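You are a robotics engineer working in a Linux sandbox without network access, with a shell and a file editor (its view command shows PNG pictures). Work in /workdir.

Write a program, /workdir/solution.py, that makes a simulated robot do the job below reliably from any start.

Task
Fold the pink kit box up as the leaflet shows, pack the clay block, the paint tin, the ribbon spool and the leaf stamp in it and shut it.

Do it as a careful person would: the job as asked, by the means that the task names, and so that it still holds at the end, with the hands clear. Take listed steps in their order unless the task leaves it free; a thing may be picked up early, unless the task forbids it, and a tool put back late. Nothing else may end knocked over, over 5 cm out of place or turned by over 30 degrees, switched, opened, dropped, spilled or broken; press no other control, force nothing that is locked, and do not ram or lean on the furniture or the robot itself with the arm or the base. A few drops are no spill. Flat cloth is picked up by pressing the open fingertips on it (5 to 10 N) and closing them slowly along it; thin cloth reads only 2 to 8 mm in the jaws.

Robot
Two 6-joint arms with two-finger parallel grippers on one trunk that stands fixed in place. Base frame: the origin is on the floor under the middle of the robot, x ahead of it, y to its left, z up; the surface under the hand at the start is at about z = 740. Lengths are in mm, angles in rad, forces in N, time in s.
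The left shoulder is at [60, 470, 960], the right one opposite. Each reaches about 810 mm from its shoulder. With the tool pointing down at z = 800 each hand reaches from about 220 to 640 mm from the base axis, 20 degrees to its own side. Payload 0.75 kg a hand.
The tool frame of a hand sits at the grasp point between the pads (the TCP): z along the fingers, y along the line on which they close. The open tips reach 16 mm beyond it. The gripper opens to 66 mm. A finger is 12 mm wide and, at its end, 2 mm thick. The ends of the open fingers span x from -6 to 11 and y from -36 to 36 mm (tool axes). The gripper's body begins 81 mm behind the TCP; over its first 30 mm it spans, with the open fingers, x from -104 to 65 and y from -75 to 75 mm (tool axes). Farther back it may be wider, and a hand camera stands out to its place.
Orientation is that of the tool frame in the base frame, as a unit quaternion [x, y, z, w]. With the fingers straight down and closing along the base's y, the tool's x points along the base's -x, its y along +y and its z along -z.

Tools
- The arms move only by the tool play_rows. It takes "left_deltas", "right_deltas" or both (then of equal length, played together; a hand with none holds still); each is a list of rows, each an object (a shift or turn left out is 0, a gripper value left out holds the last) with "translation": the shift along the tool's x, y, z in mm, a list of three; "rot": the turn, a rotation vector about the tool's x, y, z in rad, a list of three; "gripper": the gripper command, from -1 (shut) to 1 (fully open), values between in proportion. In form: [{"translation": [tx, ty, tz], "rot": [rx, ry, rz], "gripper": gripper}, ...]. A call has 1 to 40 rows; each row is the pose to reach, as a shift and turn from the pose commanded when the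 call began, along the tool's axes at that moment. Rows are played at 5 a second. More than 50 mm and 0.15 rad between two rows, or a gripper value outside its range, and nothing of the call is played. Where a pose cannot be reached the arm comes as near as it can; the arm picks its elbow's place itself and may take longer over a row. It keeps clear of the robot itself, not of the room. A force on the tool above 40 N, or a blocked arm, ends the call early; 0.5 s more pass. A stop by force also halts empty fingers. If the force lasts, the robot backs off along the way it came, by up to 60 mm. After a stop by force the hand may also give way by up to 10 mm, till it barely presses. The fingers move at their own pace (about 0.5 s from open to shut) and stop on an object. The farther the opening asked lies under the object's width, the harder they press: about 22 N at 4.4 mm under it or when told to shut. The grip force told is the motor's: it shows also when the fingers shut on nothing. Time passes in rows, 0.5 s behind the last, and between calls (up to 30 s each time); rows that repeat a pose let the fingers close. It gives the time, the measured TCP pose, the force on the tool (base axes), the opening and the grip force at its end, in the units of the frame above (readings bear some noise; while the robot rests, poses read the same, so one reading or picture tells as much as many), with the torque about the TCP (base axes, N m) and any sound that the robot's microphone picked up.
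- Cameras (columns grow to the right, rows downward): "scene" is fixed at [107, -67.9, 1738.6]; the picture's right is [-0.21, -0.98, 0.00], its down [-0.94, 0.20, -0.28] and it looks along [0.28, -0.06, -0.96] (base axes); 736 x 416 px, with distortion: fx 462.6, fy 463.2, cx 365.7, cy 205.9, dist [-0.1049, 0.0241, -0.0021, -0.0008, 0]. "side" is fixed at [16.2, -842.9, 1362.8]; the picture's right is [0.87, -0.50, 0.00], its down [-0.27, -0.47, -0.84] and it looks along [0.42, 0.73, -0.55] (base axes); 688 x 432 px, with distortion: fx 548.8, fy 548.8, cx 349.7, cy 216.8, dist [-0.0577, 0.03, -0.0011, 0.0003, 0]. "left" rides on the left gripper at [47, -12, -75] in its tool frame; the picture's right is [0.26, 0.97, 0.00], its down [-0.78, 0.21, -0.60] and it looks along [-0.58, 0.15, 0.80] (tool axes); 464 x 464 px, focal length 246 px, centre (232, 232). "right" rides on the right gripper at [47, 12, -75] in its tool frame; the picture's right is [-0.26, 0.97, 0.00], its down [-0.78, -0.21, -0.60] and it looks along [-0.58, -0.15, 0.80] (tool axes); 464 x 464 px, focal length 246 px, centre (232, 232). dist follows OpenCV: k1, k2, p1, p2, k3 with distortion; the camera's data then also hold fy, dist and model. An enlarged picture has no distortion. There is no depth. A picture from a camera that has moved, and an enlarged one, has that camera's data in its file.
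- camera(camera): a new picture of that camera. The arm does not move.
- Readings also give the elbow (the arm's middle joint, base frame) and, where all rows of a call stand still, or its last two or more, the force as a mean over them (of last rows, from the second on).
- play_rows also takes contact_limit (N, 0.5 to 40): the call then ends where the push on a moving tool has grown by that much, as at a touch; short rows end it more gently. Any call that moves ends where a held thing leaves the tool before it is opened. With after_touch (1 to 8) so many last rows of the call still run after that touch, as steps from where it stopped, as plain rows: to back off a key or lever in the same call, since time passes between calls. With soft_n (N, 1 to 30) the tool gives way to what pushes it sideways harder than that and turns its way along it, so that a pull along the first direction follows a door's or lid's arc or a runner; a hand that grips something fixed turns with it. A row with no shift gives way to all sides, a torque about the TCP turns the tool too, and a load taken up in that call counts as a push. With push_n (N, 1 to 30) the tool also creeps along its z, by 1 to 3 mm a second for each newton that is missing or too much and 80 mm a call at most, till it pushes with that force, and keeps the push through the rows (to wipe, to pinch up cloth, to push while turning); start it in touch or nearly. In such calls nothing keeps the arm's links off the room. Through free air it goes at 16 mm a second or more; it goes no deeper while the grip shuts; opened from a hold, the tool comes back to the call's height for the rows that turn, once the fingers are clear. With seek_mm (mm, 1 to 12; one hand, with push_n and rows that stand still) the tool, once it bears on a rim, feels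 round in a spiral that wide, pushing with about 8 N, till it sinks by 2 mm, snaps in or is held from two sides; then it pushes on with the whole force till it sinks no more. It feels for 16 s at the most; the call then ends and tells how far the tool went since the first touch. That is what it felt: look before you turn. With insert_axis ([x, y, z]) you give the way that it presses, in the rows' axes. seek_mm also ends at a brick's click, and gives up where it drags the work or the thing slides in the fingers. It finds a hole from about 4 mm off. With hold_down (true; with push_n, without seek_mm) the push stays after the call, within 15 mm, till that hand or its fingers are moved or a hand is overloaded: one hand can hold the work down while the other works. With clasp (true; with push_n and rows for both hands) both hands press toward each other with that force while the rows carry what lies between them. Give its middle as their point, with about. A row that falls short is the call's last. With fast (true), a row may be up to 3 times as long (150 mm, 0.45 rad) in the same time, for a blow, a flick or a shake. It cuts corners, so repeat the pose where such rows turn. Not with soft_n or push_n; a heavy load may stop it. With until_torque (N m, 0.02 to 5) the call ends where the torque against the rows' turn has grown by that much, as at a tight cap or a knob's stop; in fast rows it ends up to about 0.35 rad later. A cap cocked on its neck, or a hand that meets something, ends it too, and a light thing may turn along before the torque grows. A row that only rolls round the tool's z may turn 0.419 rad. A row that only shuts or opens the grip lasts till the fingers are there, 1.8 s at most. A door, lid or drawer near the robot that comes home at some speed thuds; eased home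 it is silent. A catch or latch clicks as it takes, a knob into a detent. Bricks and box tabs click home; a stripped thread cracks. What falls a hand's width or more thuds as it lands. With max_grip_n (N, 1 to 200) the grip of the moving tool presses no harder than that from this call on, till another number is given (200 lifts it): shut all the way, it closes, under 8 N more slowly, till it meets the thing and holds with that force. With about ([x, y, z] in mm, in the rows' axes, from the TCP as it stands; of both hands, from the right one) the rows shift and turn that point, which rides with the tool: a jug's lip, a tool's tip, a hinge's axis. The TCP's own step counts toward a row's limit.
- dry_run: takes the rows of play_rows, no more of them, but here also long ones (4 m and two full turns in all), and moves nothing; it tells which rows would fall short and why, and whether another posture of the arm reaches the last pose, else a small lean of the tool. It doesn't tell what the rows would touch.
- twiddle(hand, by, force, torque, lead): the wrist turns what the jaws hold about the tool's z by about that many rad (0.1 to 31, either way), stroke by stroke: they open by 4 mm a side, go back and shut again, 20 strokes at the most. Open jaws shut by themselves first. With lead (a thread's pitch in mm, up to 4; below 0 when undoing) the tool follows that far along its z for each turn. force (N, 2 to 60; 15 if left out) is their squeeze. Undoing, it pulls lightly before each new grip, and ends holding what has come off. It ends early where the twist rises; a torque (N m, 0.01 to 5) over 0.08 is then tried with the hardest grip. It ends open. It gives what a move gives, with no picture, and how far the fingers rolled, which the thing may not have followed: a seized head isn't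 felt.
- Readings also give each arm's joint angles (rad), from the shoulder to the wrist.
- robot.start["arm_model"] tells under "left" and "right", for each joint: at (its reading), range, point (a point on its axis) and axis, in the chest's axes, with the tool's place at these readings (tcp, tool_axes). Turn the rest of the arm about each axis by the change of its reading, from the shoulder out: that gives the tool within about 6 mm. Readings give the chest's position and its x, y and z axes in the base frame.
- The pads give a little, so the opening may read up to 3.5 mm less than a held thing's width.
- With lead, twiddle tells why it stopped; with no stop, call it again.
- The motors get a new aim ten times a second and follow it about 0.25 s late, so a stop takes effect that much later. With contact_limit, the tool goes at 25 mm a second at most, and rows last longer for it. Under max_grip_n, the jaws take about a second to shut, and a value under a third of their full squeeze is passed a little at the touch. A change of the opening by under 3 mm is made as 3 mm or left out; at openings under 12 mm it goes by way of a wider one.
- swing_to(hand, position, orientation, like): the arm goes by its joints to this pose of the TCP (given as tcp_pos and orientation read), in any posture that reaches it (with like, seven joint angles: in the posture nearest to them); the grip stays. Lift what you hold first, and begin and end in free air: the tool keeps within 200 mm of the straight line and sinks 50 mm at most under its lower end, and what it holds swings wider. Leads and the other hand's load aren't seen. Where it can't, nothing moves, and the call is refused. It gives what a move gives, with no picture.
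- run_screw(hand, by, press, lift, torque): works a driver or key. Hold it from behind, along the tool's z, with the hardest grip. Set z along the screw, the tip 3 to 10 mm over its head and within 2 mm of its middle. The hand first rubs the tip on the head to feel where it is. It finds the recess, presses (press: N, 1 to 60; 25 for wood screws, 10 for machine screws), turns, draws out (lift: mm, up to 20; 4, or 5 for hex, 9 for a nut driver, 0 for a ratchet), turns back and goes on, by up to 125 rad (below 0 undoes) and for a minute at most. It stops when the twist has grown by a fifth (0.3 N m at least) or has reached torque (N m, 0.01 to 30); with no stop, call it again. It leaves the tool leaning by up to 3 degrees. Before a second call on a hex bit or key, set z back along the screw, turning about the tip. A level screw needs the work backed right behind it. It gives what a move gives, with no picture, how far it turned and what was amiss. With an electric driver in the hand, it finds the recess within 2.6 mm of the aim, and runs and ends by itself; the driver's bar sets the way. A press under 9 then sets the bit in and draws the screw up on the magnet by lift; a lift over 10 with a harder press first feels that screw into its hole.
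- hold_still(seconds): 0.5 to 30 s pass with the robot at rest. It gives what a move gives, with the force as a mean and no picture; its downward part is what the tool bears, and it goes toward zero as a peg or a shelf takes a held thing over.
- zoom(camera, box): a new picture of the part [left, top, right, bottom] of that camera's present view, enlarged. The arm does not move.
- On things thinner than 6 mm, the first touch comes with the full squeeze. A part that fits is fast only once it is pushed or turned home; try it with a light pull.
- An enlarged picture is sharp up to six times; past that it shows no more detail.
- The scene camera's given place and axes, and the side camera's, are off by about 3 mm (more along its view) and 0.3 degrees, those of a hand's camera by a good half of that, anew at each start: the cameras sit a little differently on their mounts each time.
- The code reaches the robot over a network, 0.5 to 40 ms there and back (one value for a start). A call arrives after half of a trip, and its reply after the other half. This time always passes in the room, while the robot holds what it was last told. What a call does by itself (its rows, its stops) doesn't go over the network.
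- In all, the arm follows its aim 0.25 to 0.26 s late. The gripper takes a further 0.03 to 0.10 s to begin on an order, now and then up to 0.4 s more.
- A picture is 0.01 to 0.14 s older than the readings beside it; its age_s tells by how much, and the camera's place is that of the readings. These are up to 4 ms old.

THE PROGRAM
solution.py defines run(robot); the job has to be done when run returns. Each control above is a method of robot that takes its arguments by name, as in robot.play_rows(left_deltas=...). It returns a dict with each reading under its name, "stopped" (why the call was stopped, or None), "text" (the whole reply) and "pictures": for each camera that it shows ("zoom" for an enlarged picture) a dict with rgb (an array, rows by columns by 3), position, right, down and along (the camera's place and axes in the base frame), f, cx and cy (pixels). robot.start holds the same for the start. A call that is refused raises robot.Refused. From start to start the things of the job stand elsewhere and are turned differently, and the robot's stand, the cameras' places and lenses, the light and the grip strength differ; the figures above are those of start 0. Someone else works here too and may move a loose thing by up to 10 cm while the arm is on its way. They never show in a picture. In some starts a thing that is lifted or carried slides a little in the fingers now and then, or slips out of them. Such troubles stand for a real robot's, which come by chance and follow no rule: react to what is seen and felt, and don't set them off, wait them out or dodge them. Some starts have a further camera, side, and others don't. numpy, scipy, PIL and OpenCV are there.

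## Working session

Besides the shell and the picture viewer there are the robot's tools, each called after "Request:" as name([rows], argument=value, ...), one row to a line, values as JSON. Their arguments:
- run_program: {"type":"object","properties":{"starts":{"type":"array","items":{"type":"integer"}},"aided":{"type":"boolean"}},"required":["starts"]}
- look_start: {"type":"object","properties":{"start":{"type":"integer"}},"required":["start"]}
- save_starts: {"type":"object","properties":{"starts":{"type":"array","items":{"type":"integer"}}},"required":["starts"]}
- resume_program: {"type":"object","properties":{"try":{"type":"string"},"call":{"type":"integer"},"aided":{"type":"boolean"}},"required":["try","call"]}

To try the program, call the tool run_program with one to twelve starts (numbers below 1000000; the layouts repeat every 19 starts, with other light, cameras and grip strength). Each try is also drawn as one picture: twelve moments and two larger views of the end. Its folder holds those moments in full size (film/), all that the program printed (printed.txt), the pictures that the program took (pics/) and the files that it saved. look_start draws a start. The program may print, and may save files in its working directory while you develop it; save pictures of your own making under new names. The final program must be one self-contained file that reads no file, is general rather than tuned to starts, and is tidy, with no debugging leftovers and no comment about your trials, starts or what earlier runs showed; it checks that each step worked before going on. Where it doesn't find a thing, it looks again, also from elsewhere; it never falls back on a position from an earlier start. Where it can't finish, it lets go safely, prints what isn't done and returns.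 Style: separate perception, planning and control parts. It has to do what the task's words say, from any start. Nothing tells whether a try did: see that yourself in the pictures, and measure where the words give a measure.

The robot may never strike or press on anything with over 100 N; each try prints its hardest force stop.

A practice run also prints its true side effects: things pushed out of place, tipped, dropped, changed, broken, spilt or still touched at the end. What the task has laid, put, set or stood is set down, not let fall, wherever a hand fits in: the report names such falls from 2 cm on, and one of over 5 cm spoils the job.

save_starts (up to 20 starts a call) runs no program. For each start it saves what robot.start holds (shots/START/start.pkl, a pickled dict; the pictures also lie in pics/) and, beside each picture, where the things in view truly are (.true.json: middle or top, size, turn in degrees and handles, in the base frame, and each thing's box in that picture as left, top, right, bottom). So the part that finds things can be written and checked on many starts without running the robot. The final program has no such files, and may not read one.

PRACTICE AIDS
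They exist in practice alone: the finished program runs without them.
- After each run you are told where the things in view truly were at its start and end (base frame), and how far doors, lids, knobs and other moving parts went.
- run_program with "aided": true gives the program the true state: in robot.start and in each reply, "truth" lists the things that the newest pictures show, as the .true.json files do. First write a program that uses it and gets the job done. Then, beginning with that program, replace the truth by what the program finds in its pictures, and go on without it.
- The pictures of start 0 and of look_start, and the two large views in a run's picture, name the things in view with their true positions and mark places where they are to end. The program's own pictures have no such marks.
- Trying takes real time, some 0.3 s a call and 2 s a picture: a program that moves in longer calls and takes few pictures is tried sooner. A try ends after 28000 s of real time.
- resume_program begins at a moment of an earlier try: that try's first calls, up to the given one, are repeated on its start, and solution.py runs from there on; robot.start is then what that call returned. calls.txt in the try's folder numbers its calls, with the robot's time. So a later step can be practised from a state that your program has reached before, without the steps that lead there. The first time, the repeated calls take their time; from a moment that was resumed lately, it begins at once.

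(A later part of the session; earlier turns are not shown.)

View /workdir/tmp/a.png

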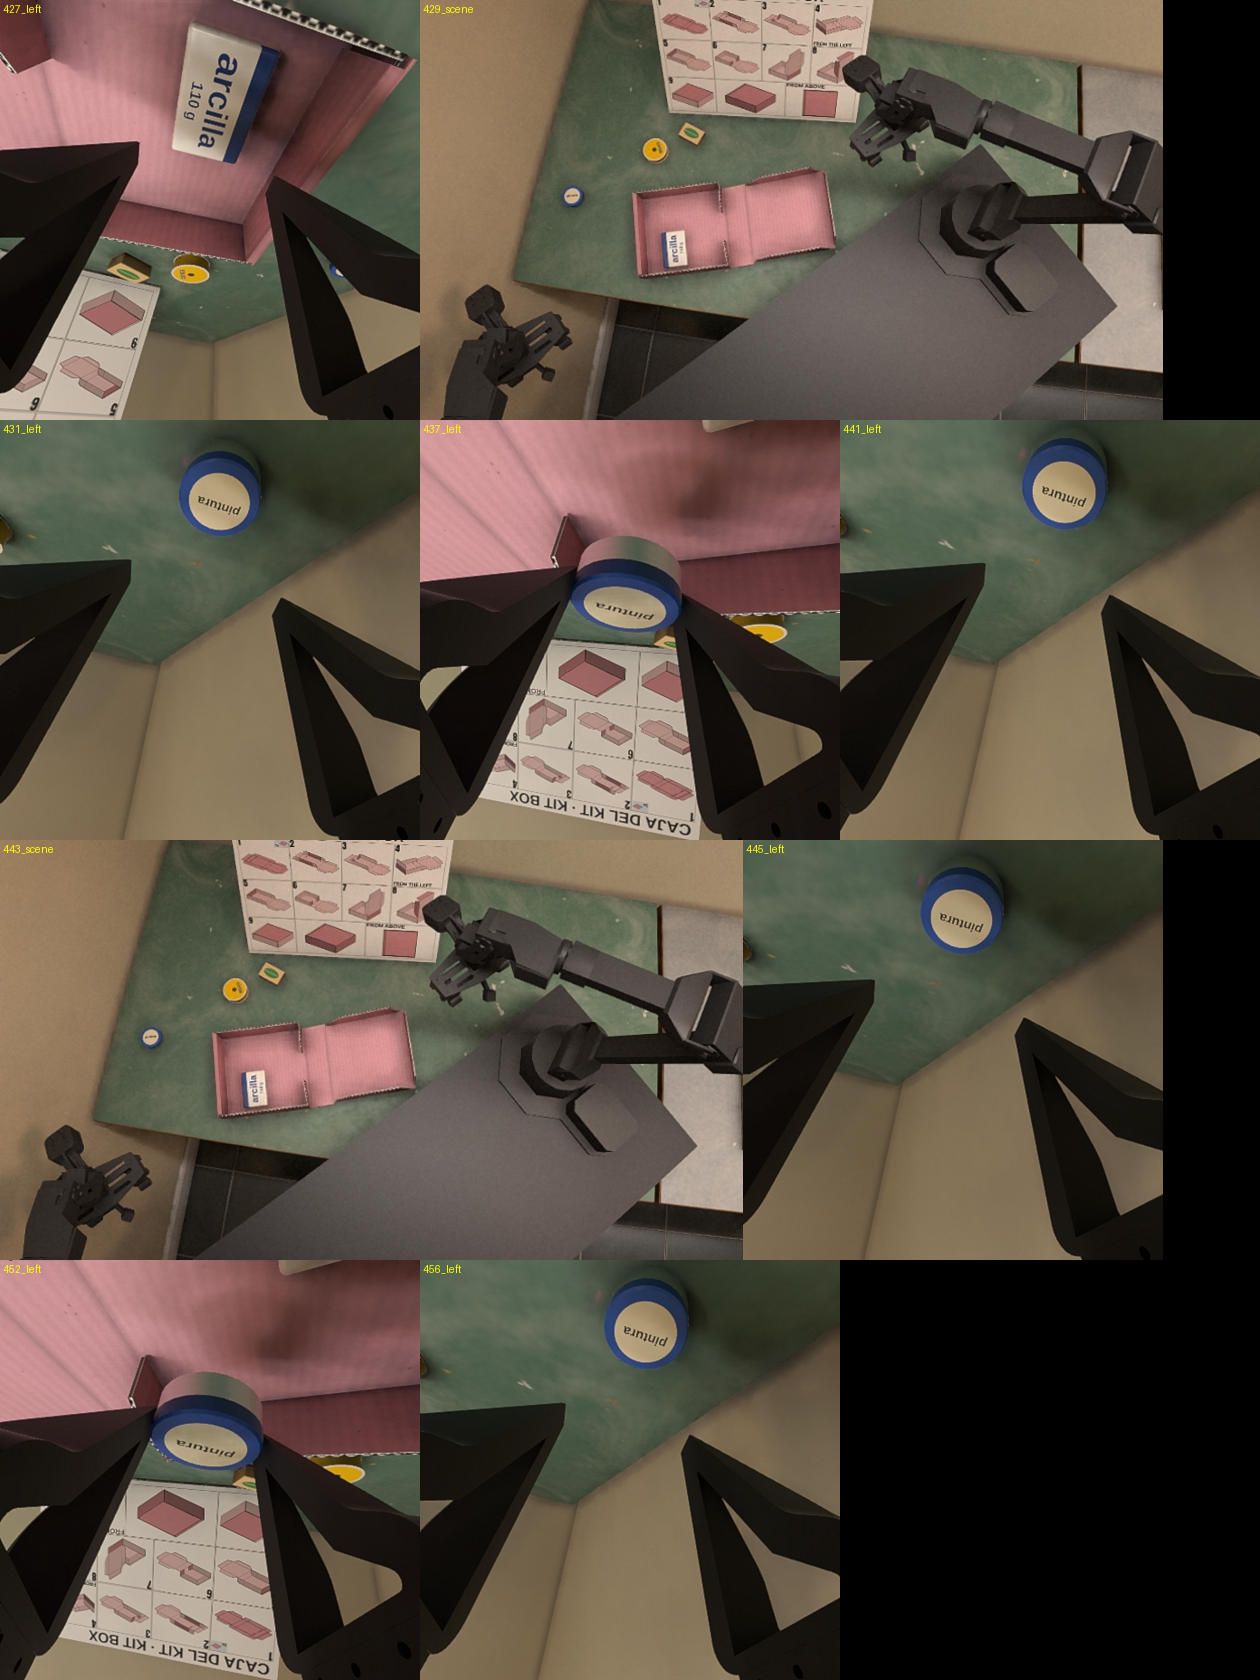

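```bash
cd /workdir && cat src/4_control.py; sed -n 30,200p dev.py
```

```text
# ========================================================================= control

STIFFNESS = np.array([190, 350, 280, 65, 120, 50.0])  # of the joints, N m / rad
BRACING = 0.5                                        # the share of a push that the other hand takes
LOAD_FRICTION = 0.7                                  # the share of a load by which a lifting shoulder's friction grows
MOST_LEAD = 15.0                                     # how far a hand aims beyond its way at the most
ROW_SHIFT, ROW_TURN = 42.0, 0.13                     # the most that one row moves

# A place for the fingertips, with the force that they are to exert there, the row length on the way
# to it, the directions in which they must truly get there, those in which they feel for the work,
# the folds that the hand's camera must show there, the seconds that they stay there, and the part of
# the stroke that it belongs to. A Row is the same in joint angles.
Way = namedtuple("Way", "tip R gap push step firm feel folds dwell part",
                 defaults=(NO_FORCE, ROW_SHIFT, (), (), None, 0, ""))
EVERY_WAY = tuple(np.eye(3))
Row = namedtuple("Row", "q gap push planted", defaults=(False,))


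def friction_band(q):
    """How far each joint's command must lead it, when moving back and when moving forth."""
    reach = UPPER_ARM[0] * np.cos(q[1]) + UPPER_ARM[2] * np.sin(q[1]) + FOREARM * np.sin(q[1] + q[2])
    return (np.array([-4, -9 - 0.077 * reach, -16, -5, -6.5, -6]) / 1000,
            np.array([3, -4, 3.5, 5, 6.5, 6]) / 1000)


class Arm:
    """One arm: its readings, their errors, and the commands that make up for soft joints."""

    def __init__(self, hand, belief, reply):
        self.hand, self.belief = hand, belief
        self.read(reply)
        self.aim, self.lead = Row(self.q, OPEN, NO_FORCE), np.zeros(6)
        self.lose_track()

    def read(self, reply):
        self.q = np.delete(reply[self.hand + "_joint angles"], 2)
        self.tcp = np.array(reply[self.hand + "_tcp_pos"])
        self.R = Rotation.from_quat(reply[self.hand + "_orientation"]).as_matrix()
        self.gap = reply[self.hand + "_finger_gap"]

    def lose_track(self):
        """A stop has set the command to one that keeps the arm where it reads."""
        self.command, self.loaded = self.q + np.mean(friction_band(self.q), 0), self.q
        self.aim = Row(self.q, self.aim.gap, NO_FORCE)
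        self.tracked = False

    def corrected(self, q, tcp, R):
        error = self.belief.hand_error(self.hand, q)
        R = spin(error[3:]) @ R
        return tcp + error[:3] + R @ TIP, R

    @property
    def tip(self):
        """Where the fingertips truly are."""
        return self.corrected(self.q, self.tcp, self.R)[0]

    @property
    def goal(self):
        """Where the fingertips were last sent."""
        return Way(*self.pose(self.aim), self.aim.gap, self.aim.push)

    def pose(self, row):
        return self.corrected(row.q, *forward(self.hand, row.q)[:2])

    def joints(self, tip, R):
        """The joint readings at which the hand truly has this pose."""
        q = inverse(self.hand, tip - R @ TIP, R)
        for _ in range(2):
            if q is not None:
                error = self.belief.hand_error(self.hand, q)
                q = inverse(self.hand, tip - R @ TIP - error[:3], spin(-error[3:]) @ R)
        if q is None:
            raise Trouble(f"the {self.hand} hand cannot reach {np.round(tip)}")
        return q

    def spheres(self, rows):
        """Centres and radii of the spheres that hold the hand and forearm, for each row."""
        faults = self.belief.mean[self.belief.index[self.hand]]
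        centres, radii = zip(*(balls(self.hand, row.q + faults[:6], row.gap) for row in rows))
        return np.array(centres) + faults[8:11], np.array(radii)

    def line(self, ways, start=None):
        """Rows that lead the fingertips along straight lines through the ways."""
        rows, last = [], start or self.goal
        for way in ways:
            twist = rotvec(last.R.T @ way.R)
            count = int(max(1, np.ceil(np.linalg.norm(way.tip - last.tip) / way.step),
                            np.ceil(np.linalg.norm(twist) / ROW_TURN), np.ceil(abs(way.gap - last.gap) / 22),
                            np.ceil(np.linalg.norm(way.push - last.push) / 5)))
            for part in np.arange(1, count + 1) / count:
                q = self.joints(last.tip + part * (way.tip - last.tip), last.R @ spin(part * twist))
                rows.append(Row(q, last.gap + part * (way.gap - last.gap), last.push + part * (way.push - last.push)))
            last = way
        return rows

    def sweep(self, start, end, gap):
        """Rows that turn all joints evenly from one posture to another."""
        poses = [forward(self.hand, q) for q in np.linspace(start, end, 9)]
        pace = max(max(np.linalg.norm(b.tcp - a.tcp) / ROW_SHIFT, np.linalg.norm(rotvec(a.R.T @ b.R)) / ROW_TURN)
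                   for a, b in zip(poses, poses[1:]))
        return [Row(q, gap, NO_FORCE) for q in np.linspace(start, end, int(8 * pace) + 2)[1:]]

    def at_height(self, row, z):
        """The row with its fingertips moved up or down to a height."""
        tip, R = self.pose(row)
        return row._replace(q=self.joints(np.r_[tip[:2], z], R))

    def commands(self, rows):
        """Joint commands, with the gap as a seventh value, led by what friction and the push will cost."""
        commands = [np.r_[self.command, self.aim.gap]]
        for row in rows:
            posture = forward(self.hand, row.q)
            wrench = np.r_[row.push, np.cross(posture.R @ TIP, row.push)]
            loaded = row.q + posture.jacobian.T @ wrench / 1000 / STIFFNESS
            low, high = friction_band(row.q)
            low[1] = min(low[1] + LOAD_FRICTION * (loaded[1] - row.q[1]), high[1] - 0.01)
            moving = np.clip((loaded - self.loaded) / 0.002, -1, 1) * (not row.planted)
            self.lead = np.clip(self.lead + np.abs(moving) * (np.where(moving > 0, high, low) - self.lead), low, high)
            self.aim, self.loaded, self.command = row, loaded, loaded + self.lead
            commands.append(np.r_[self.command, row.gap])
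        return np.array(commands)

    def strides(self, commands):
        """The step between each two commands, as a share of the longest row allowed."""
        poses = [forward(self.hand, command) for command in commands]
        return [max(np.linalg.norm(b.tcp - a.tcp) / 48, np.linalg.norm(rotvec(a.R.T @ b.R)) / 0.144)
                for a, b in zip(poses, poses[1:])]

    def deltas(self, commands):
        """All commands after the first, as rows for play_rows."""
        origin, *poses = (forward(self.hand, command) for command in commands)
        return [{"translation": (origin.R.T @ (pose.tcp - origin.tcp)).tolist(),
                 "rot": rotvec(origin.R.T @ pose.R).tolist(),
                 "gripper": float(np.clip(2 * command[6] / OPEN - 1, -1, 1))}
                for pose, command in zip(poses, commands[1:])]


class Rig:
    """Both arms and the cameras."""

    def __init__(self, robot, belief):
        self.robot = robot
        self.arms = {hand: Arm(hand, belief, robot.start) for hand in HANDS}
        self.clicks = 0

    def take(self, reply):
        self.clicks += sum(line.count("click") for line in reply["text"].splitlines() if line.startswith("heard"))
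        for arm in self.arms.values():
            arm.read(reply)
        return reply

    def play(self, paths, **options):
        """Play rows for one hand or both."""
        count = max(map(len, paths.values()))
        commands = {hand: self.arms[hand].commands(rows + rows[-1:] * (count - len(rows)))
                    for hand, rows in paths.items()}
        splits = np.ceil(np.max([self.arms[hand].strides(commands[hand]) for hand in paths], 0) + 1e-6)
        moments = np.concatenate([[0]] + [steps(i, i + 1, 1 / split + 1e-9) for i, split in enumerate(splits)])
        for first in range(0, len(moments) - 1, 40):
            deltas = {hand + "_deltas": self.arms[hand].deltas(np.column_stack(
                [np.interp(moments[first:first + 41], range(count + 1), column) for column in commands[hand].T]))
                for hand in paths}
            try:
                reply = self.take(self.robot.play_rows(**deltas, **options))
                fault = reply["stopped"] or ("out of reach" in reply["text"] and "a pose was out of reach")
            except self.robot.Refused as refusal:
                fault = str(refusal)
            if fault:
                for hand in paths:
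                    self.arms[hand].lose_track()
                raise (Slipped if "left the tool" in fault else Trouble)(f"a move ended early: {fault}")

    def move(self, ways, **options):
        """Lead the fingertips of one hand or both along straight lines."""
        self.play({hand: self.arms[hand].line(path) for hand, path in ways.items()}, **options)

    def stroke(self, hand, ways, holder=None, shows=None):
        """One hand makes a stroke while the other, if it holds the work down, braces against it.

        The hand aims beyond its firm ways by as much as it takes to get there.
        shows(shot, folds) judges the pictures that are taken on the way.
        """
        arm, bracing = self.arms[hand], self.arms[holder or OTHER[hand]]
        hold, held_at = bracing.aim._replace(push=bracing.aim.push * UP, planted=True), bracing.tip
        lead, beyond = np.zeros(3), np.zeros(3)

        def send(path):
            rows = arm.line([way._replace(tip=way.tip + beyond + lead * bool(way.firm)) for way in path])
            holding = [hold._replace(push=hold.push - BRACING * row.push * [1, 1, 0]) for row in rows]
            self.play({hand: rows, holder: holding} if holder else {hand: rows})

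        while ways:
            pauses = (i + 1 for i, way in enumerate(ways) if way.firm or way.feel or way.folds or way.dwell)
            count = next(pauses, len(ways))
            path, last, ways = ways[:count], ways[count - 1], ways[count:]
            lead = lead * (count == 1)
            for _ in range(3):
                try:
                    send(path)
                except Slipped:
                    if count > 1:
                        raise
                    continue
                miss = last.tip + beyond + (bracing.tip - held_at) * [1, 1, 0] - arm.tip
                miss = sum((axis * (miss @ axis) for axis in last.firm), np.zeros(3))
                lead, path = np.clip(lead + 0.6 * np.clip(miss, -8, 8), -MOST_LEAD, MOST_LEAD), [last]
                if np.linalg.norm(miss) < (4 if ways and ways[0].firm else 2.5):
                    break
            for direction in last.feel:
                beyond = beyond + direction * np.clip((arm.tip - last.tip - beyond) @ direction, 0, 7)
                held_at = bracing.tip
            if last.folds and not shows(self.shoot(hand), last.folds):
                raise Trouble(f"the card did not follow the {hand} hand")
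            if last.dwell:
                self.take(self.robot.hold_still(seconds=last.dwell))

    def lift_off(self, *hands, gap=None):
        """The hands ease off, open to the gap if one is given, and rise from the work."""
        paths = {}
        for hand in hands:
            arm = self.arms[hand]
            there = arm.goal._replace(tip=arm.tip, push=NO_FORCE)
            opened = there._replace(gap=gap or there.gap)
            rise = max(TABLE_Z + 74 - there.tip[2], 20) * UP
            paths[hand] = [there, opened, opened, opened._replace(tip=there.tip + rise, step=20)]
        self.move(paths, max_grip_n=200)

    def regain_track(self, hand):
        """Give the arm an absolute command, from which later rows can be reckoned. Needs free air."""
        arm = self.arms[hand]
        low, high = friction_band(arm.q)
        q = arm.q + (low + high) / 2
        pose = forward(hand, q)
        self.take(self.robot.swing_to(hand=hand, position=pose.tcp.tolist(),
                                      orientation=Rotation.from_matrix(pose.R).as_quat().tolist(),
                                      like=np.insert(q, 2, 0.0).tolist()))
        arm.command, arm.lead = q, np.clip(q - arm.q, low, high)
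        arm.loaded = q - arm.lead
        arm.aim, arm.tracked = Row(arm.loaded, arm.aim.gap, NO_FORCE), True

    def shoot(self, camera):
        view = View(self.robot.camera(camera=camera)["pictures"][camera])
        if camera not in HANDS:
            return Shot(camera, view, None, view.origin)
        arm = self.arms[camera]
        for side in (1, -1):
            view.hide(arm.tcp + ((FINGER_HULL + [0, arm.gap / 2, 0]) * [1, side, 1]) @ arm.R.T)
        return Shot(camera, view, arm.q, arm.tcp)

    r=job.rig.robot; job.rig.robot=None; pickle.dump((job,r.n),open(f'ck_{name}.pkl','wb')); job.rig.robot=r
def load(robot,path):
    job,n=pickle.load(open(path,'rb')); job.rig.robot=Proxy(robot,n); job.rig.__dict__.setdefault('clicks',0)
    if 'scene' not in job.__dict__:
        job.scene=M.Scene(); job.scene.belief,job.scene.loose,job.scene.leaflet=job.belief,job.things,job.leaflet; job.back_raised=False
    if 'things' in job.scene.__dict__:
        job.scene.loose,job.scene.packed={},{}
        for t in job.scene.__dict__.pop('things').values(): job.scene.note(t)
    job.__dict__.setdefault('pressed',False); job.__dict__.setdefault('taken',set()); job.scene.__dict__.setdefault("most_twist",60); job.scene.__dict__.setdefault("edge",145)
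    for a in job.arms.values(): a.__dict__.setdefault('command',a.loaded+a.lead)
    SEEN.update({k:(a,np.nan) for k,a in job.box.angles.items()}); return job
NOW=[]
def dump(b,shots,g):
    if not NOW or len(g)<2 or os.environ.get('PAR'): return
    r=NOW[0]; sh=[]
    for s in shots:
        v=copy.copy(s.view); v.smooth=None; v.rgb=cv2.imencode('.png',v.rgb)[1]; v.pink,v.green=np.packbits(v.pink),np.packbits(v.green); sh.append(s._replace(view=v))
    pickle.dump((b,sh,g,{k:tr(r,k) for k in TN}),open('ch_%03d.pkl'%r.n,'wb'))
def hook():
    obs=M.Belief.observe; ch=M.Belief.choose; inside=[]
    def observe(s,shot):
        f=obs(s,shot); L('  try' if inside else 'look',shot.camera,f.matched,round(f.share,2),'sur %.1f'%f.surprise,*(['m',int(misfit(s.corrected(shot),s.box))] if inside else [f.values[:3],np.degrees(f.values[3:6])]),f.values[6:],'' if f.good else 'POOR'); return f
    M.Belief.observe=observe
    def choose(s,shots,g,*a):
        dump(s,shots,g); inside.append(1); r=ch(s,shots,g,*a); inside.pop(); L('chose',r,len(g),{k:round(s.box.angles[k]) for x in g for k in x}); return r
    M.Belief.choose=choose
    sh=M.Scene.shows
    def shows(s,shot,folds):
        v=s.belief.corrected(shot); b=s.box; r=sh(s,shot,folds)
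        L('shows',r,{k:round(a) for k,a in folds.items()},[int(misfit(v,b.bent({n:b.angles[n]+p*(a-b.angles[n]) for n,a in folds.items()}))) for p in (0,.15,.3,.6,.8,1,1.2)]); return r
    M.Scene.shows=shows
    play=M.Rig.play
    def p(s,paths,**k):
        try: play(s,paths,**k)
        except M.Trouble as e: L('T STOP',str(e)[:150]); raise
        finally: L('#%d'%s.robot.n,*['%s n=%d tip %s z%.1f miss %s gap %.1f'%(h,len(r),st(s.arms[h].tip),s.arms[h].tip[2]-740,s.arms[h].tip-s.arms[h].goal.tip,s.arms[h].gap)+' F%.0f,%.0f,%.0f g%.0f'%(*(np.array(s.robot.last.get(h+'_wrist_force',[0,0,0]))@s.arms[h].belief.box.R),s.robot.last.get(h+'_gripper_force',0)) for h,r in paths.items()],'B%s'%np.r_[st(np.array(s.robot.truth['pink kit box']['centre'],float)),s.robot.truth['pink kit box']['yaw']] if s.robot.truth else '',' '.join('%s=%.0f'%(k.replace(' ear','E'),tr(s.robot,k)) for k in TN if abs(tr(s.robot,k))>2))
    M.Rig.play=p
    rt=M.route
    def route(arm,goal,room,other,laden=False):
        t0=time.process_time(); r=rt(arm,goal,room,other,laden)
        if laden and r: L('carry',arm.hand,len(r),'top %.0f'%(max(arm.pose(x)[0][2] for x in r)-740),'goal %.0f'%(goal.tip[2]-740),st(arm.tip),st(goal.tip),'cpu %.1f'%(time.process_time()-t0))
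        return r
    M.route=route
    bp=M.best_pair
    def b(f,s):
        L('plans',len(f),len(s)); r=bp(f,s); L('pair',*[(x.hand,getattr(x.ways,'keywords',None)) for x in r]); return r
    M.best_pair=b
    bt=M.plan_transfer
    def t(arms,thing,*a):
        r=bt(arms,thing,*a); L('transfer',thing.name,st(thing.foot),'->',st(r[2].foot),r[0].hand,tuple(r[1]),'%.0f'%(r[2].yaw-thing.yaw)); return r
    M.plan_transfer=t
    ft=M.find_thing
    def f(v,t,*a):
        r=ft(v,t,*a); L('thing',t.name,'F%d'%t.fallen if t.fallen else '',a[0],st(r[0].foot),r[0].yaw,'%.2f'%r[1]); return r
    M.find_thing=f
hook()
NAMES='side- side+ fear- fear+ front roll bear- bear+ wall flat wing+ wing- flap lift pack shut press'.split()
QUIET=[]
def stages(robot,names,ck=None):
    """names: 'begin', step names or ranges 'a..b' of NAMES, or functions(job)"""
    job=load(robot,ck) if ck else M.Job(Proxy(robot)); todo=[]; NOW[:]=[job.rig.robot]
    for n in names: todo+=NAMES[NAMES.index(n.split('..')[0]):NAMES.index(n.split('..')[1])+1] if isinstance(n,str) and '..' in n else [n]
    steps=dict(zip(NAMES,job.steps()))
    try:
        for n in todo:
            t0=time.process_time(); L('STAGE',n)
            if n in steps: job.carry_out(steps[n])
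            elif isinstance(n,str): getattr(job,n)()
            else: n(job); n=n.__name__
            state(job,n+' cpu%.0f'%(time.process_time()-t0)); save(job,n)
        if QUIET: print('finished')
    except Exception as e:
        del QUIET[:]; print(e if isinstance(e,M.Trouble) else traceback.format_exc()[-700:]); state(job,'FAILED in %s'%n)
    return job
def why(job,strokes,subject,room):
    for s in strokes:
        ways=s.ways(subject); k=getattr(s.ways,'keywords',{})
        try: rows=[Row(job.arms[s.hand].joints(w.tip,w.R),w.gap,NO_FORCE) for w in ways]
        except Trouble: continue
        q=np.array([r.q for r in rows]); sl=np.minimum(q-JOINT_LOW,JOINT_HIGH-q); i,j=np.unravel_index(sl.argmin(),sl.shape)
        c,r=job.arms[s.hand].spheres(rows); f=FINGERS
        parts=dict(chest=np.maximum(c[...,0]-CHEST,c[...,2]-880)-15-r,wall=WALL-8-c@ALONG-r,fing=room.for_fingers.query(c[:,:f])[0]-r[:,:f],body=room.for_body.query(c[:,f:])[0]-r[:,f:]-6,table=c[:,f:,2]-740-r[:,f:]-6)
        print(s.hand,{a:b for a,b in k.items() if a not in('size','name','last')},'slack %.2f way%d q%d'%(sl.min(),i,j+1),' '.join('%s %.0f@%d,%d'%(n,p.min(),*np.unravel_index(p.argmin(),p.shape)) for n,p in parts.items() if p.min()<20))
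def trace(job,names,chunk=1):
    """from now on strokes run in short calls and are logged"""
    r=job.rig.robot; stroke=M.Rig.stroke.__wrapped__ if hasattr(M.Rig.stroke,'__wrapped__') else M.Rig.stroke; play=M.Rig.play; ctx={}
    def s(rig,hand,ways,holder_=None,shows=None):
        holder=holder_ or OTHER[hand]
        ctx.update(hand=hand,holder=holder,box=job.box,c0=np.array(r.truth['pink kit box']['centre']),h0=rig.arms[holder].tip,y0=r.truth['pink kit box']['yaw'])
        def p(rig,paths,**k):
            for i in range(0,len(paths[hand]),chunk):
                play(rig,{h:x[i:i+chunk] for h,x in paths.items()},**k); A=rig.arms[hand]; b=ctx['box']; t=r.truth['pink kit box']
                I=lambda v:','.join('%d'%round(x) for x in v); L('T at',I(b.local(A.tip)),'push',I(A.goal.push@b.R),'lag',I((A.goal.tip-A.tip)@b.R),'gap %.0f/%.0f'%(A.aim.gap,A.gap),'|',' '.join('%.0f'%tr(r,n) for n in names),'| box',I((t['centre']-ctx['c0'])@b.R),'%.0f'%(t['yaw']-ctx['y0']),'F %.0f %.0f'%tuple(np.linalg.norm(r.last[h+'_wrist_force']) for h in (hand,holder)))
                if ctx.get('joints') or getattr(M,'JOINTS',0): L('J q',np.round(1000*A.q).astype(int),'err',np.round(1000*(A.q-A.aim.q)).astype(int),'load',np.round(1000*(A.loaded-A.aim.q)).astype(int),'lead',np.round(1000*A.lead).astype(int),'F',np.array(r.last[hand+'_wrist_force'])@b.R)
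        M.Rig.play=p
        try: stroke(rig,hand,ways,holder_,shows)
        finally: M.Rig.play=play
    s.__wrapped__=stroke; M.Rig.stroke=s
def untrace(job): M.Rig.stroke=M.Rig.stroke.__wrapped__
def sync(job):
    """a replay may have gone otherwise than the first run: take new bearings"""
    for h in HANDS: job.arms[h].read(job.rig.robot.start); job.arms[h].lose_track(); job.rig.regain_track(h)
    job.survey()
def show(job,tag):
    r=job.rig.robot; job.rig.shoot('scene'); T=r.truth; z=lambda n:T['pink kit box '+n]['centre'][2]
    L('T',tag,'t=%.0f'%r.time,'lid z',z('lid'),'flap z',z('lid flap'),*['%s=%.1f'%(n,tr(r,n)) for n in ('back','lid','flap','wing-','wing+','back ear+','back ear-')])
```

```bash
cd /workdir && sed -n 1,330p src/5_planning.py
```

```text
# ======================================================================== planning

HOME = {"left": Way(np.array([330.0, 290.0, 910.0]), tool_axes(heading(90)), OPEN),
        "right": Way(np.array([260.0, -380.0, 980.0]), tool_axes(heading(90)), OPEN)}
FINGERS = 2 * len(FINGER_BALLS)
BEST_SCORE = 24
CARRYING_Z = TABLE_Z + 74  # the fingertips stay below this with a load, where there is a way

# One way of doing a step: ways(subject) gives the hand's path for the box or thing as last seen.
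Stroke = namedtuple("Stroke", "hand ways cost")
Plan = namedtuple("Plan", "score stroke spheres")


class Room:
    """What a hand must keep clear of. Its fingers may come up to what is touchable."""

    def __init__(self, solid, touchable=NOTHING):
        far = [[0.0, 0.0, 0.0]]
        self.for_fingers = cKDTree(np.vstack([solid, far]))
        self.for_body = cKDTree(np.vstack([solid, touchable, far]))

    def headroom(self, tips):
        """How far a thing that is held at these points stays above what lies below it."""
        points = self.for_body.data
        below = np.where(cdist(tips[:, :2], points[:, :2]) < 42, points[:, 2], TABLE_Z)
        return np.min(tips[:, 2] - below.max(1)) - 14

    def clearance(self, centres, radii):
        """How far the spheres of some postures stay outside the margins, at the least."""
        fingers, body = centres[:, :FINGERS], centres[:, FINGERS:]
        chest = np.maximum(centres[..., 0] - CHEST, centres[..., 2] - 860)
        return min(np.min(np.minimum(chest - 15, WALL - 8 - centres @ ALONG) - radii),
                   np.min(self.for_fingers.query(fingers)[0] - radii[:, :FINGERS]),
                   np.min(np.minimum(self.for_body.query(body)[0], body[..., 2] - TABLE_Z) - radii[:, FINGERS:]) - 6)


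def standing(cloud):
    return cloud[cloud[:, 2] > TABLE_Z + 7]


def apart(one, other):
    """How far two arms' spheres stay outside their margin."""
    (a, a_radii), (b, b_radii) = one, other
    return np.min(cdist(a.reshape(-1, 3), b.reshape(-1, 3)) - a_radii.reshape(-1, 1) - b_radii.ravel()) - 15


def feasible(arms, strokes, subject, room):
    """The strokes that can be reached and keep clear, best first."""
    plans = []
    for stroke in strokes:
        ways = stroke.ways(subject)
        ways = ways[:-1:1 + len(ways) // 14] + [way for way in ways if way.folds or way.dwell] + ways[-1:]
        if not all(comfortable(inverse(stroke.hand, way.tip - way.R @ TIP, way.R)) for way in ways):
            continue
        try:
            rows = [Row(arms[stroke.hand].joints(way.tip, way.R), way.gap, NO_FORCE) for way in ways]
        except Trouble:
            continue
        q = np.array([row.q for row in rows])
        slack = min(np.min(q - JOINT_LOW), np.min(JOINT_HIGH - q))
        spheres = arms[stroke.hand].spheres(rows)
        clearance = room.clearance(*spheres)
        if slack > 0 and clearance > 0:
            plans.append(Plan(min(clearance, 12) + 40 * min(slack, 0.3) - stroke.cost, stroke, spheres))
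    return sorted(plans, key=lambda plan: -plan.score)


def best(plans):
    if not plans:
        raise NoRoom("no hand finds room for this step")
    return plans[0].stroke


def best_pair(firsts, seconds):
    """The best two plans, for different hands, that keep clear of each other."""
    pair, best_score = None, -np.inf
    for first, second in itertools.product(firsts[:30], seconds):
        if first.stroke.hand != second.stroke.hand and first.score + second.score + 15 > best_score:
            gap = apart(first.spheres, second.spheres)
            score = first.score + second.score + min(gap, 30) / 2
            if gap > 0 and score > best_score:
                pair, best_score = (first.stroke, second.stroke), score
    if pair is None:
        raise NoRoom("the two hands find no room for this step")
    return pair


def detours(*postures):
    """Random postures near and between these, each with a height to which the hand first rises."""
    chance = np.random.default_rng(0)
    for spread in np.linspace(0.08, 0.4, 200):
        q = chance.dirichlet([0.4] * len(postures)) @ postures + chance.normal(0, spread, 6)
        if comfortable(q):
            yield [q], chance.choice((0, 30, 60))


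def route(arm, goal, room, other, laden=False):
    """Rows that take a hand to a goal through free air, or None. A load is carried level, and as low as it can be."""
    start, others = arm.goal._replace(push=NO_FORCE), other.spheres([other.aim])

    def least(rows):
        spheres = arm.spheres(rows)
        lowest = np.min(spheres[0][..., 2] - spheres[1]) - TABLE_Z
        tips = spheres[0][:, [0, FINGERS // 2]].mean(1)
        return min(room.clearance(*spheres), apart(spheres, others), room.headroom(tips) if laden else lowest - 10)

    last = Row(arm.joints(goal.tip, goal.R), goal.gap, NO_FORCE)
    needed = min(5, least([arm.aim]) - 1, least([last]) - 1)
    home = arm.joints(HOME[arm.hand].tip, HOME[arm.hand].R)
    low, high = sorted((start.tip[2], goal.tip[2]))
    plain = list(itertools.product(([], [home]), (0, 15, 30, 50, 80, 120)))
    tries = [(stops, low + rise, False) for stops, rise in plain + list(detours(arm.aim.q, last.q, home))]
    if laden:
        roundabout = [stops for stops, _ in itertools.islice(detours(arm.aim.q, last.q), 40)]
        tries = ([([], top, True) for top in np.arange(high, CARRYING_Z, 4)]
                 + [(stops, max(high, CARRYING_Z - 4), True) for stops in roundabout] + tries)
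    for stops, top, level in tries:
        try:
            up, down = (way._replace(tip=way.tip + max(top - way.tip[2], 0) * UP) for way in (start, goal))
            rows, descent = arm.line([up]), arm.line([goal], down)
            for q in stops + [arm.joints(down.tip, down.R)]:
                across = arm.sweep(rows[-1].q, q, goal.gap)
                rows += [arm.at_height(row, top) for row in across] if level else across
        except Trouble:
            continue
        if all(comfortable(row.q) for row in rows * level) and least(rows + descent) >= needed:
            return rows + descent
    return None


# ---- strokes on the box. A crease that was bent by some angle springs back about half way.

HOLD_FORCE, SLIDE_FORCE, EDGE_FORCE, PLANT_FORCE = 21.0, 17.0, 14.0, 6.0
SETTING_TIME = 25  # s for which a crease is held, so that it sets and springs back less
LIFTED_REST, BACK_REST = 14, 24  # where the back wall rests under the lid's weight, once lifted and once upright
SCOOP_LID, SCOOP_TILT = 67, 53  # how far the lid is bent, and the guiding finger leans, when the flap is scooped in
LEANS = (0, 10, -10, 20, -20, 30, -30)


def spring_back(bent):
    return 0.53 * max(bent - 7, 0)


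def crease_moment(length, bent):
    """What a crease takes on its first bending, in N mm. It gives way at about 20 degrees."""
    return length * np.interp(bent, (0, 20, 30, 60, 90, 130, 175), (0, 2.4, 2.25, 1.5, 1.25, 1.9, 2.7))


def swing(out, inward, degrees):
    return np.cos(np.radians(degrees)) * out + np.sin(np.radians(degrees)) * inward


def named(part, ways):
    return [way._replace(part=part) for way in ways]


def part_of(ways, *parts):
    return [way for way in ways if way.part in parts]


def by_pad(pad, closing, R, gap, push=NO_FORCE, step=ROW_SHIFT):
    """The way that brings the tip of the finger behind `closing` to a point."""
    jaw = R[:, 1] * np.sign(R[:, 1] @ closing)
    return Way(pad + jaw * gap / 2, R, gap, push, step)


def press_ways(box, spot, closing, pitch, lean, flip, force):
    """Shut fingers come down on a spot of the flat card and press."""
    R = tool_axes(box.R @ heading(closing), pitch, lean, flip)
    tip = box.at(*spot, CARD + 6 * abs(R[2, 0]))
    return [Way(tip + 62 * UP, R, 0), Way(tip + 8 * UP, R, 0, step=20), Way(tip, R, 0, -force * UP, 5)]


def postures(ways, hands, cost=0.0, most=45, **fixed):
    """All the ways of holding shut fingers for a stroke, tilted by no more than `most`."""
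    tilts = ((0, 0), (15, 0), (30, 0), (0, 20), (0, -20), (25, 20), (25, -20), (40, 0), (36, 24), (36, -24))
    return [Stroke(hand, partial(ways, closing=closing, pitch=pitch, lean=lean, flip=flip, **fixed),
                   cost + pitch / 10 + abs(lean) / 6)
            for hand, closing, (pitch, lean), flip in itertools.product(hands, range(0, 360, 45), tilts, (1, -1))
            if np.hypot(pitch, lean) <= most]


def presses(hands, spots, force=HOLD_FORCE):
    """All the ways of pressing on one of the spots, which are (u, v, cost)."""
    return [stroke for *spot, cost in spots for stroke in postures(press_ways, hands, cost, spot=spot, force=force)]


def holding_spots(panel, lifted, us, vs):
    """Spots on a panel to hold it against a lift and a push at the point `lifted` beyond its edge.

    A spot costs the more, the easier the panel would tip up or turn about it.
    """
    edges = np.array([PANELS[panel].outline.min(0), PANELS[panel].outline.max(0)])
    beside = (edges[0] < lifted) & (lifted < edges[1])
    leverage = {spot: np.min(np.abs(edges - spot) / np.abs(edges - lifted)) for spot in itertools.product(us, vs)}
    return [(*spot, 40 * max(0.35 - share, 0) + np.abs(np.subtract(spot, lifted)) @ beside / 6)
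            for spot, share in leverage.items() if share > 0.2]


def finger_at(box, name, along, twist, flip):
    """Gives a function that places the open hand's outer fingertip by its distance from a hinge and its height."""
    hinge, out, up = box.crease(name)
    hinge = hinge + along * np.cross(up, out)

    def way(radial, height, pitch, lean=0.0, yaw=0.0, push=NO_FORCE, step=6, gap=OPEN):
        R = turn(up, -yaw * twist) @ tool_axes(-out, pitch, lean, flip)
        pad = hinge + (radial + 6 * abs(R[:, 0] @ out)) * out + (height - CARD / 2 + 6 * abs(R[2, 0])) * up
        return by_pad(pad, -out, R, gap, push, step)

    return way


def edge_ways(way, out, width, twist, force=EDGE_FORCE, feeling=False):
    """The fingertip stands on the table with one corner against the card's edge. It leans so that
    this corner lifts the edge, and turns so that its other corner goes under the card."""
    edge, planted = -force * out, -PLANT_FORCE * UP
    above, down = way(width + 7, 8, 4, 0, 6, step=20), way(width + 6, 0, 4, 0, 6, planted)
    ways = [way(width + 7, 66, 4, 0, 6), above] + [down._replace(feel=(UP,)), above._replace(step=6)] * feeling
    ways += [down, way(width, 0, 4, 0, 6, edge + planted, 3),
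             way(width, 0, 4, 0, 6, edge + planted * 0.7)._replace(feel=(-out,))]
    ways += [way(width, 0, 4, lean * twist, 6, edge + planted * 0.7) for lean in (5, 10, 15)]
    return ways + [way(width - pitch / 10, 0, pitch, 15 * twist, yaw, edge * 0.9 + planted * 0.7)
                   for pitch, yaw in ((7, -1), (12, -8), (18, -8), (24, -8), (30, -8))]


def raise_ways(box, name, size, last, along, lean, twist, flip, gap=26, dwell=0):
    """One finger gets under a flat panel and bends it over to the angle `last`.

    size is the panel's width out of the hinge, the hinge's length, and the finger's lever.
    """
    (_, out, up), (width, length, lever), angle = box.crease(name), size, box.angles[name]
    way = finger_at(box, name, along, twist, flip)
    if angle < 45:
        ways, radius = edge_ways(way, out, width, twist), min(width, 88)
        for bent in steps(4, 32 if width < 60 else 44, 4):
            radial, height = width - radius + radius * np.cos(np.radians(bent)), radius * np.sin(np.radians(bent))
            lift = max(crease_moment(length, bent * radius / width) - 11 * height, 0) / radial
            ways.append(way(radial - 3.5, height - 4, 30, 15 * twist, -8, lift * up - 11 * out))
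        if angle < 15:
            ways[-1] = ways[-1]._replace(folds={name: np.degrees(np.arctan2(height, radial))})
    else:
        ways = [way(width + 6, 66, 4, lean), way(width + 6, 24, 22, lean, step=20)]
    first, rest = 40, spring_back(last)
    for bent in np.r_[first, steps(first, last, 8)]:
        radius = lever + np.interp(bent, (first, 62, 110, 170), (2, -3, 0, -8))
        point = swing(out, up, bent) * radius + swing(out, up, bent - 90) * CARD / 2
        push = swing(out, up, max(bent, 62) + 90) * crease_moment(length, bent) / lever
        settled = np.interp(bent, (first, 75), (0, 1)) if angle < 45 else 1
        ways.append(way(point @ out, point @ up + CARD / 2, np.interp(bent, (first, 90), (30, 12)),
                        15 * twist + settled * (lean - 15 * twist), -8 * (1 - settled), push,
                        gap=np.interp(bent, (first, 90, 135, 160), (OPEN, gap, gap, 0))))
    ways[-1] = ways[-1]._replace(firm=(unit(push),), dwell=dwell)
    for bent in steps(last, rest, 14):
        point = swing(out, up, bent) * np.interp(bent, (rest + 8, last), (width + 9, radius))
        ways.append(way(point @ out + 2, point @ up + 3, 10, lean, step=20, gap=ways[-1].gap))
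    return ways + [way(point @ out + 2, width + 24, 10, lean, step=25, gap=ways[-1].gap)]


def back_wall_ways(box, along, lean, flip):
    """One finger gets under the far edge of the flat lid and swings it up till the back wall stands, and down again."""
    (_, out, up), width, force = box.crease("back"), 261, EDGE_FORCE / 2
    way = finger_at(box, "back", along, np.sign(lean), flip)

    def under(slope, inset, share=0.0, step=14):
        point, push = swing(out, up, slope) * (width - inset), share * force * (swing(out, up, slope + 90) / 4 - out)
        return way(point @ out, point @ up - 4, np.interp(slope, (60, 96), (30, 38)), lean, -8, push, step,
                   np.interp(slope, (25, 60), (OPEN, 30)))

    ways = edge_ways(way, out, width, np.sign(lean), force, feeling=True)
    for slope in np.r_[steps(0.6, 5, 0.7), steps(5, 14, 1.5), steps(14, 96, 3)]:
        rising = under(slope, np.interp(slope, (0, 8, 25, 60), (3.5, 6, 10, 20)),
                       np.interp(slope, (2, 8, 25, 50), (0.8, 0.5, 0.3, 0)))
        ways.append(rising._replace(folds={"back": slope - 10, "lid": 10}) if slope in (14, 96) else rising)
    ways += [under(slope, 20, step=20) for slope in steps(96, BACK_REST - 10, 4)]
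    clear = under(BACK_REST - 10, -25)
    return ways + [clear, clear._replace(tip=clear.tip + 70 * UP, step=20)]


def flatten_ways(box, **posture):
    """Shut fingers bring the lid back down on the table, and keep it there till its crease has set."""
    high, low, down = press_ways(box, **posture)
    high = high._replace(tip=high.tip + 40 * UP, step=15)
    return [high, low._replace(step=12), down._replace(dwell=SETTING_TIME), low, high]


def ear_ways(box, name, last, along, lean, sway, flip):
    """The fingers take an ear from above, `along` from its hinge, and turn it in to the angle `last`.

    On the way their lean changes by `sway`. They end over the place where the ear was.
    """
    hinge, out, inward = box.crease(name)
    rise = np.cross(out, inward) * np.sign(np.cross(out, inward) @ UP)

    def way(bent, gap, lift=0.0, step=8):
        y = flip * swing(out, inward, bent + 90)
        z = swing(-rise, swing(out, inward, bent), lean + sway * bent / last)
        tip = hinge + along * swing(out, inward, bent) + (lift - 9) * rise
        return Way(tip, np.column_stack([np.cross(y, z), y, z]), gap, step=step)

    first, rest = box.angles[name], spring_back(last)
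    return ([way(first, 28, 55), way(first, 28, step=15), way(first, 0), way(first, 0)]
            + [way(bent, 0) for bent in np.r_[steps(first, last, 7), last, steps(last, rest, 14)]]
            + [way(rest, 26), way(rest, 26), way(rest, 26, 55, 20), way(first, 28, 55, 30)])


def flank(R, direction, depth):
    """How far shut fingers stand out from their tips in a level direction, up to `depth` above the tips."""
    length = depth / -R[2, 2]
    x, y = np.abs(direction @ R[:, :2])
    return max(6 * x + 2 * y, (6 + length / 4) * x + (2 + length * 0.37) * y - length * direction @ R[:, 2])


def tuck_ways(box, name, closing, pitch, lean, flip):
    """Shut fingers push an ear round till it lies flat against the inside of its wall."""
    hinge, out, inward = box.crease(name)
    R = tool_axes(box.R @ heading(closing), pitch, lean, flip)

    def way(bent, force=0.0, rise=0.0, step=9):
        normal = swing(out, inward, bent + 90)
        tip = hinge + 31 * swing(out, inward, bent) - (flank(R, normal, 14) + CARD / 2) * normal + (8 + rise) * UP
        return Way(tip, R, 0, force * normal, step)

    first = -18
    flat = way(178, 9)._replace(firm=(inward,))
    return ([way(first, rise=42), way(first, step=15)] + [way(bent, 3) for bent in steps(first, 170, 12)]
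            + [flat, flat] + [way(bent, step=15) for bent in steps(178, 66, 20)] + [way(66, rise=42, step=20)])


def astride(inner, outer, lean, flip):
```

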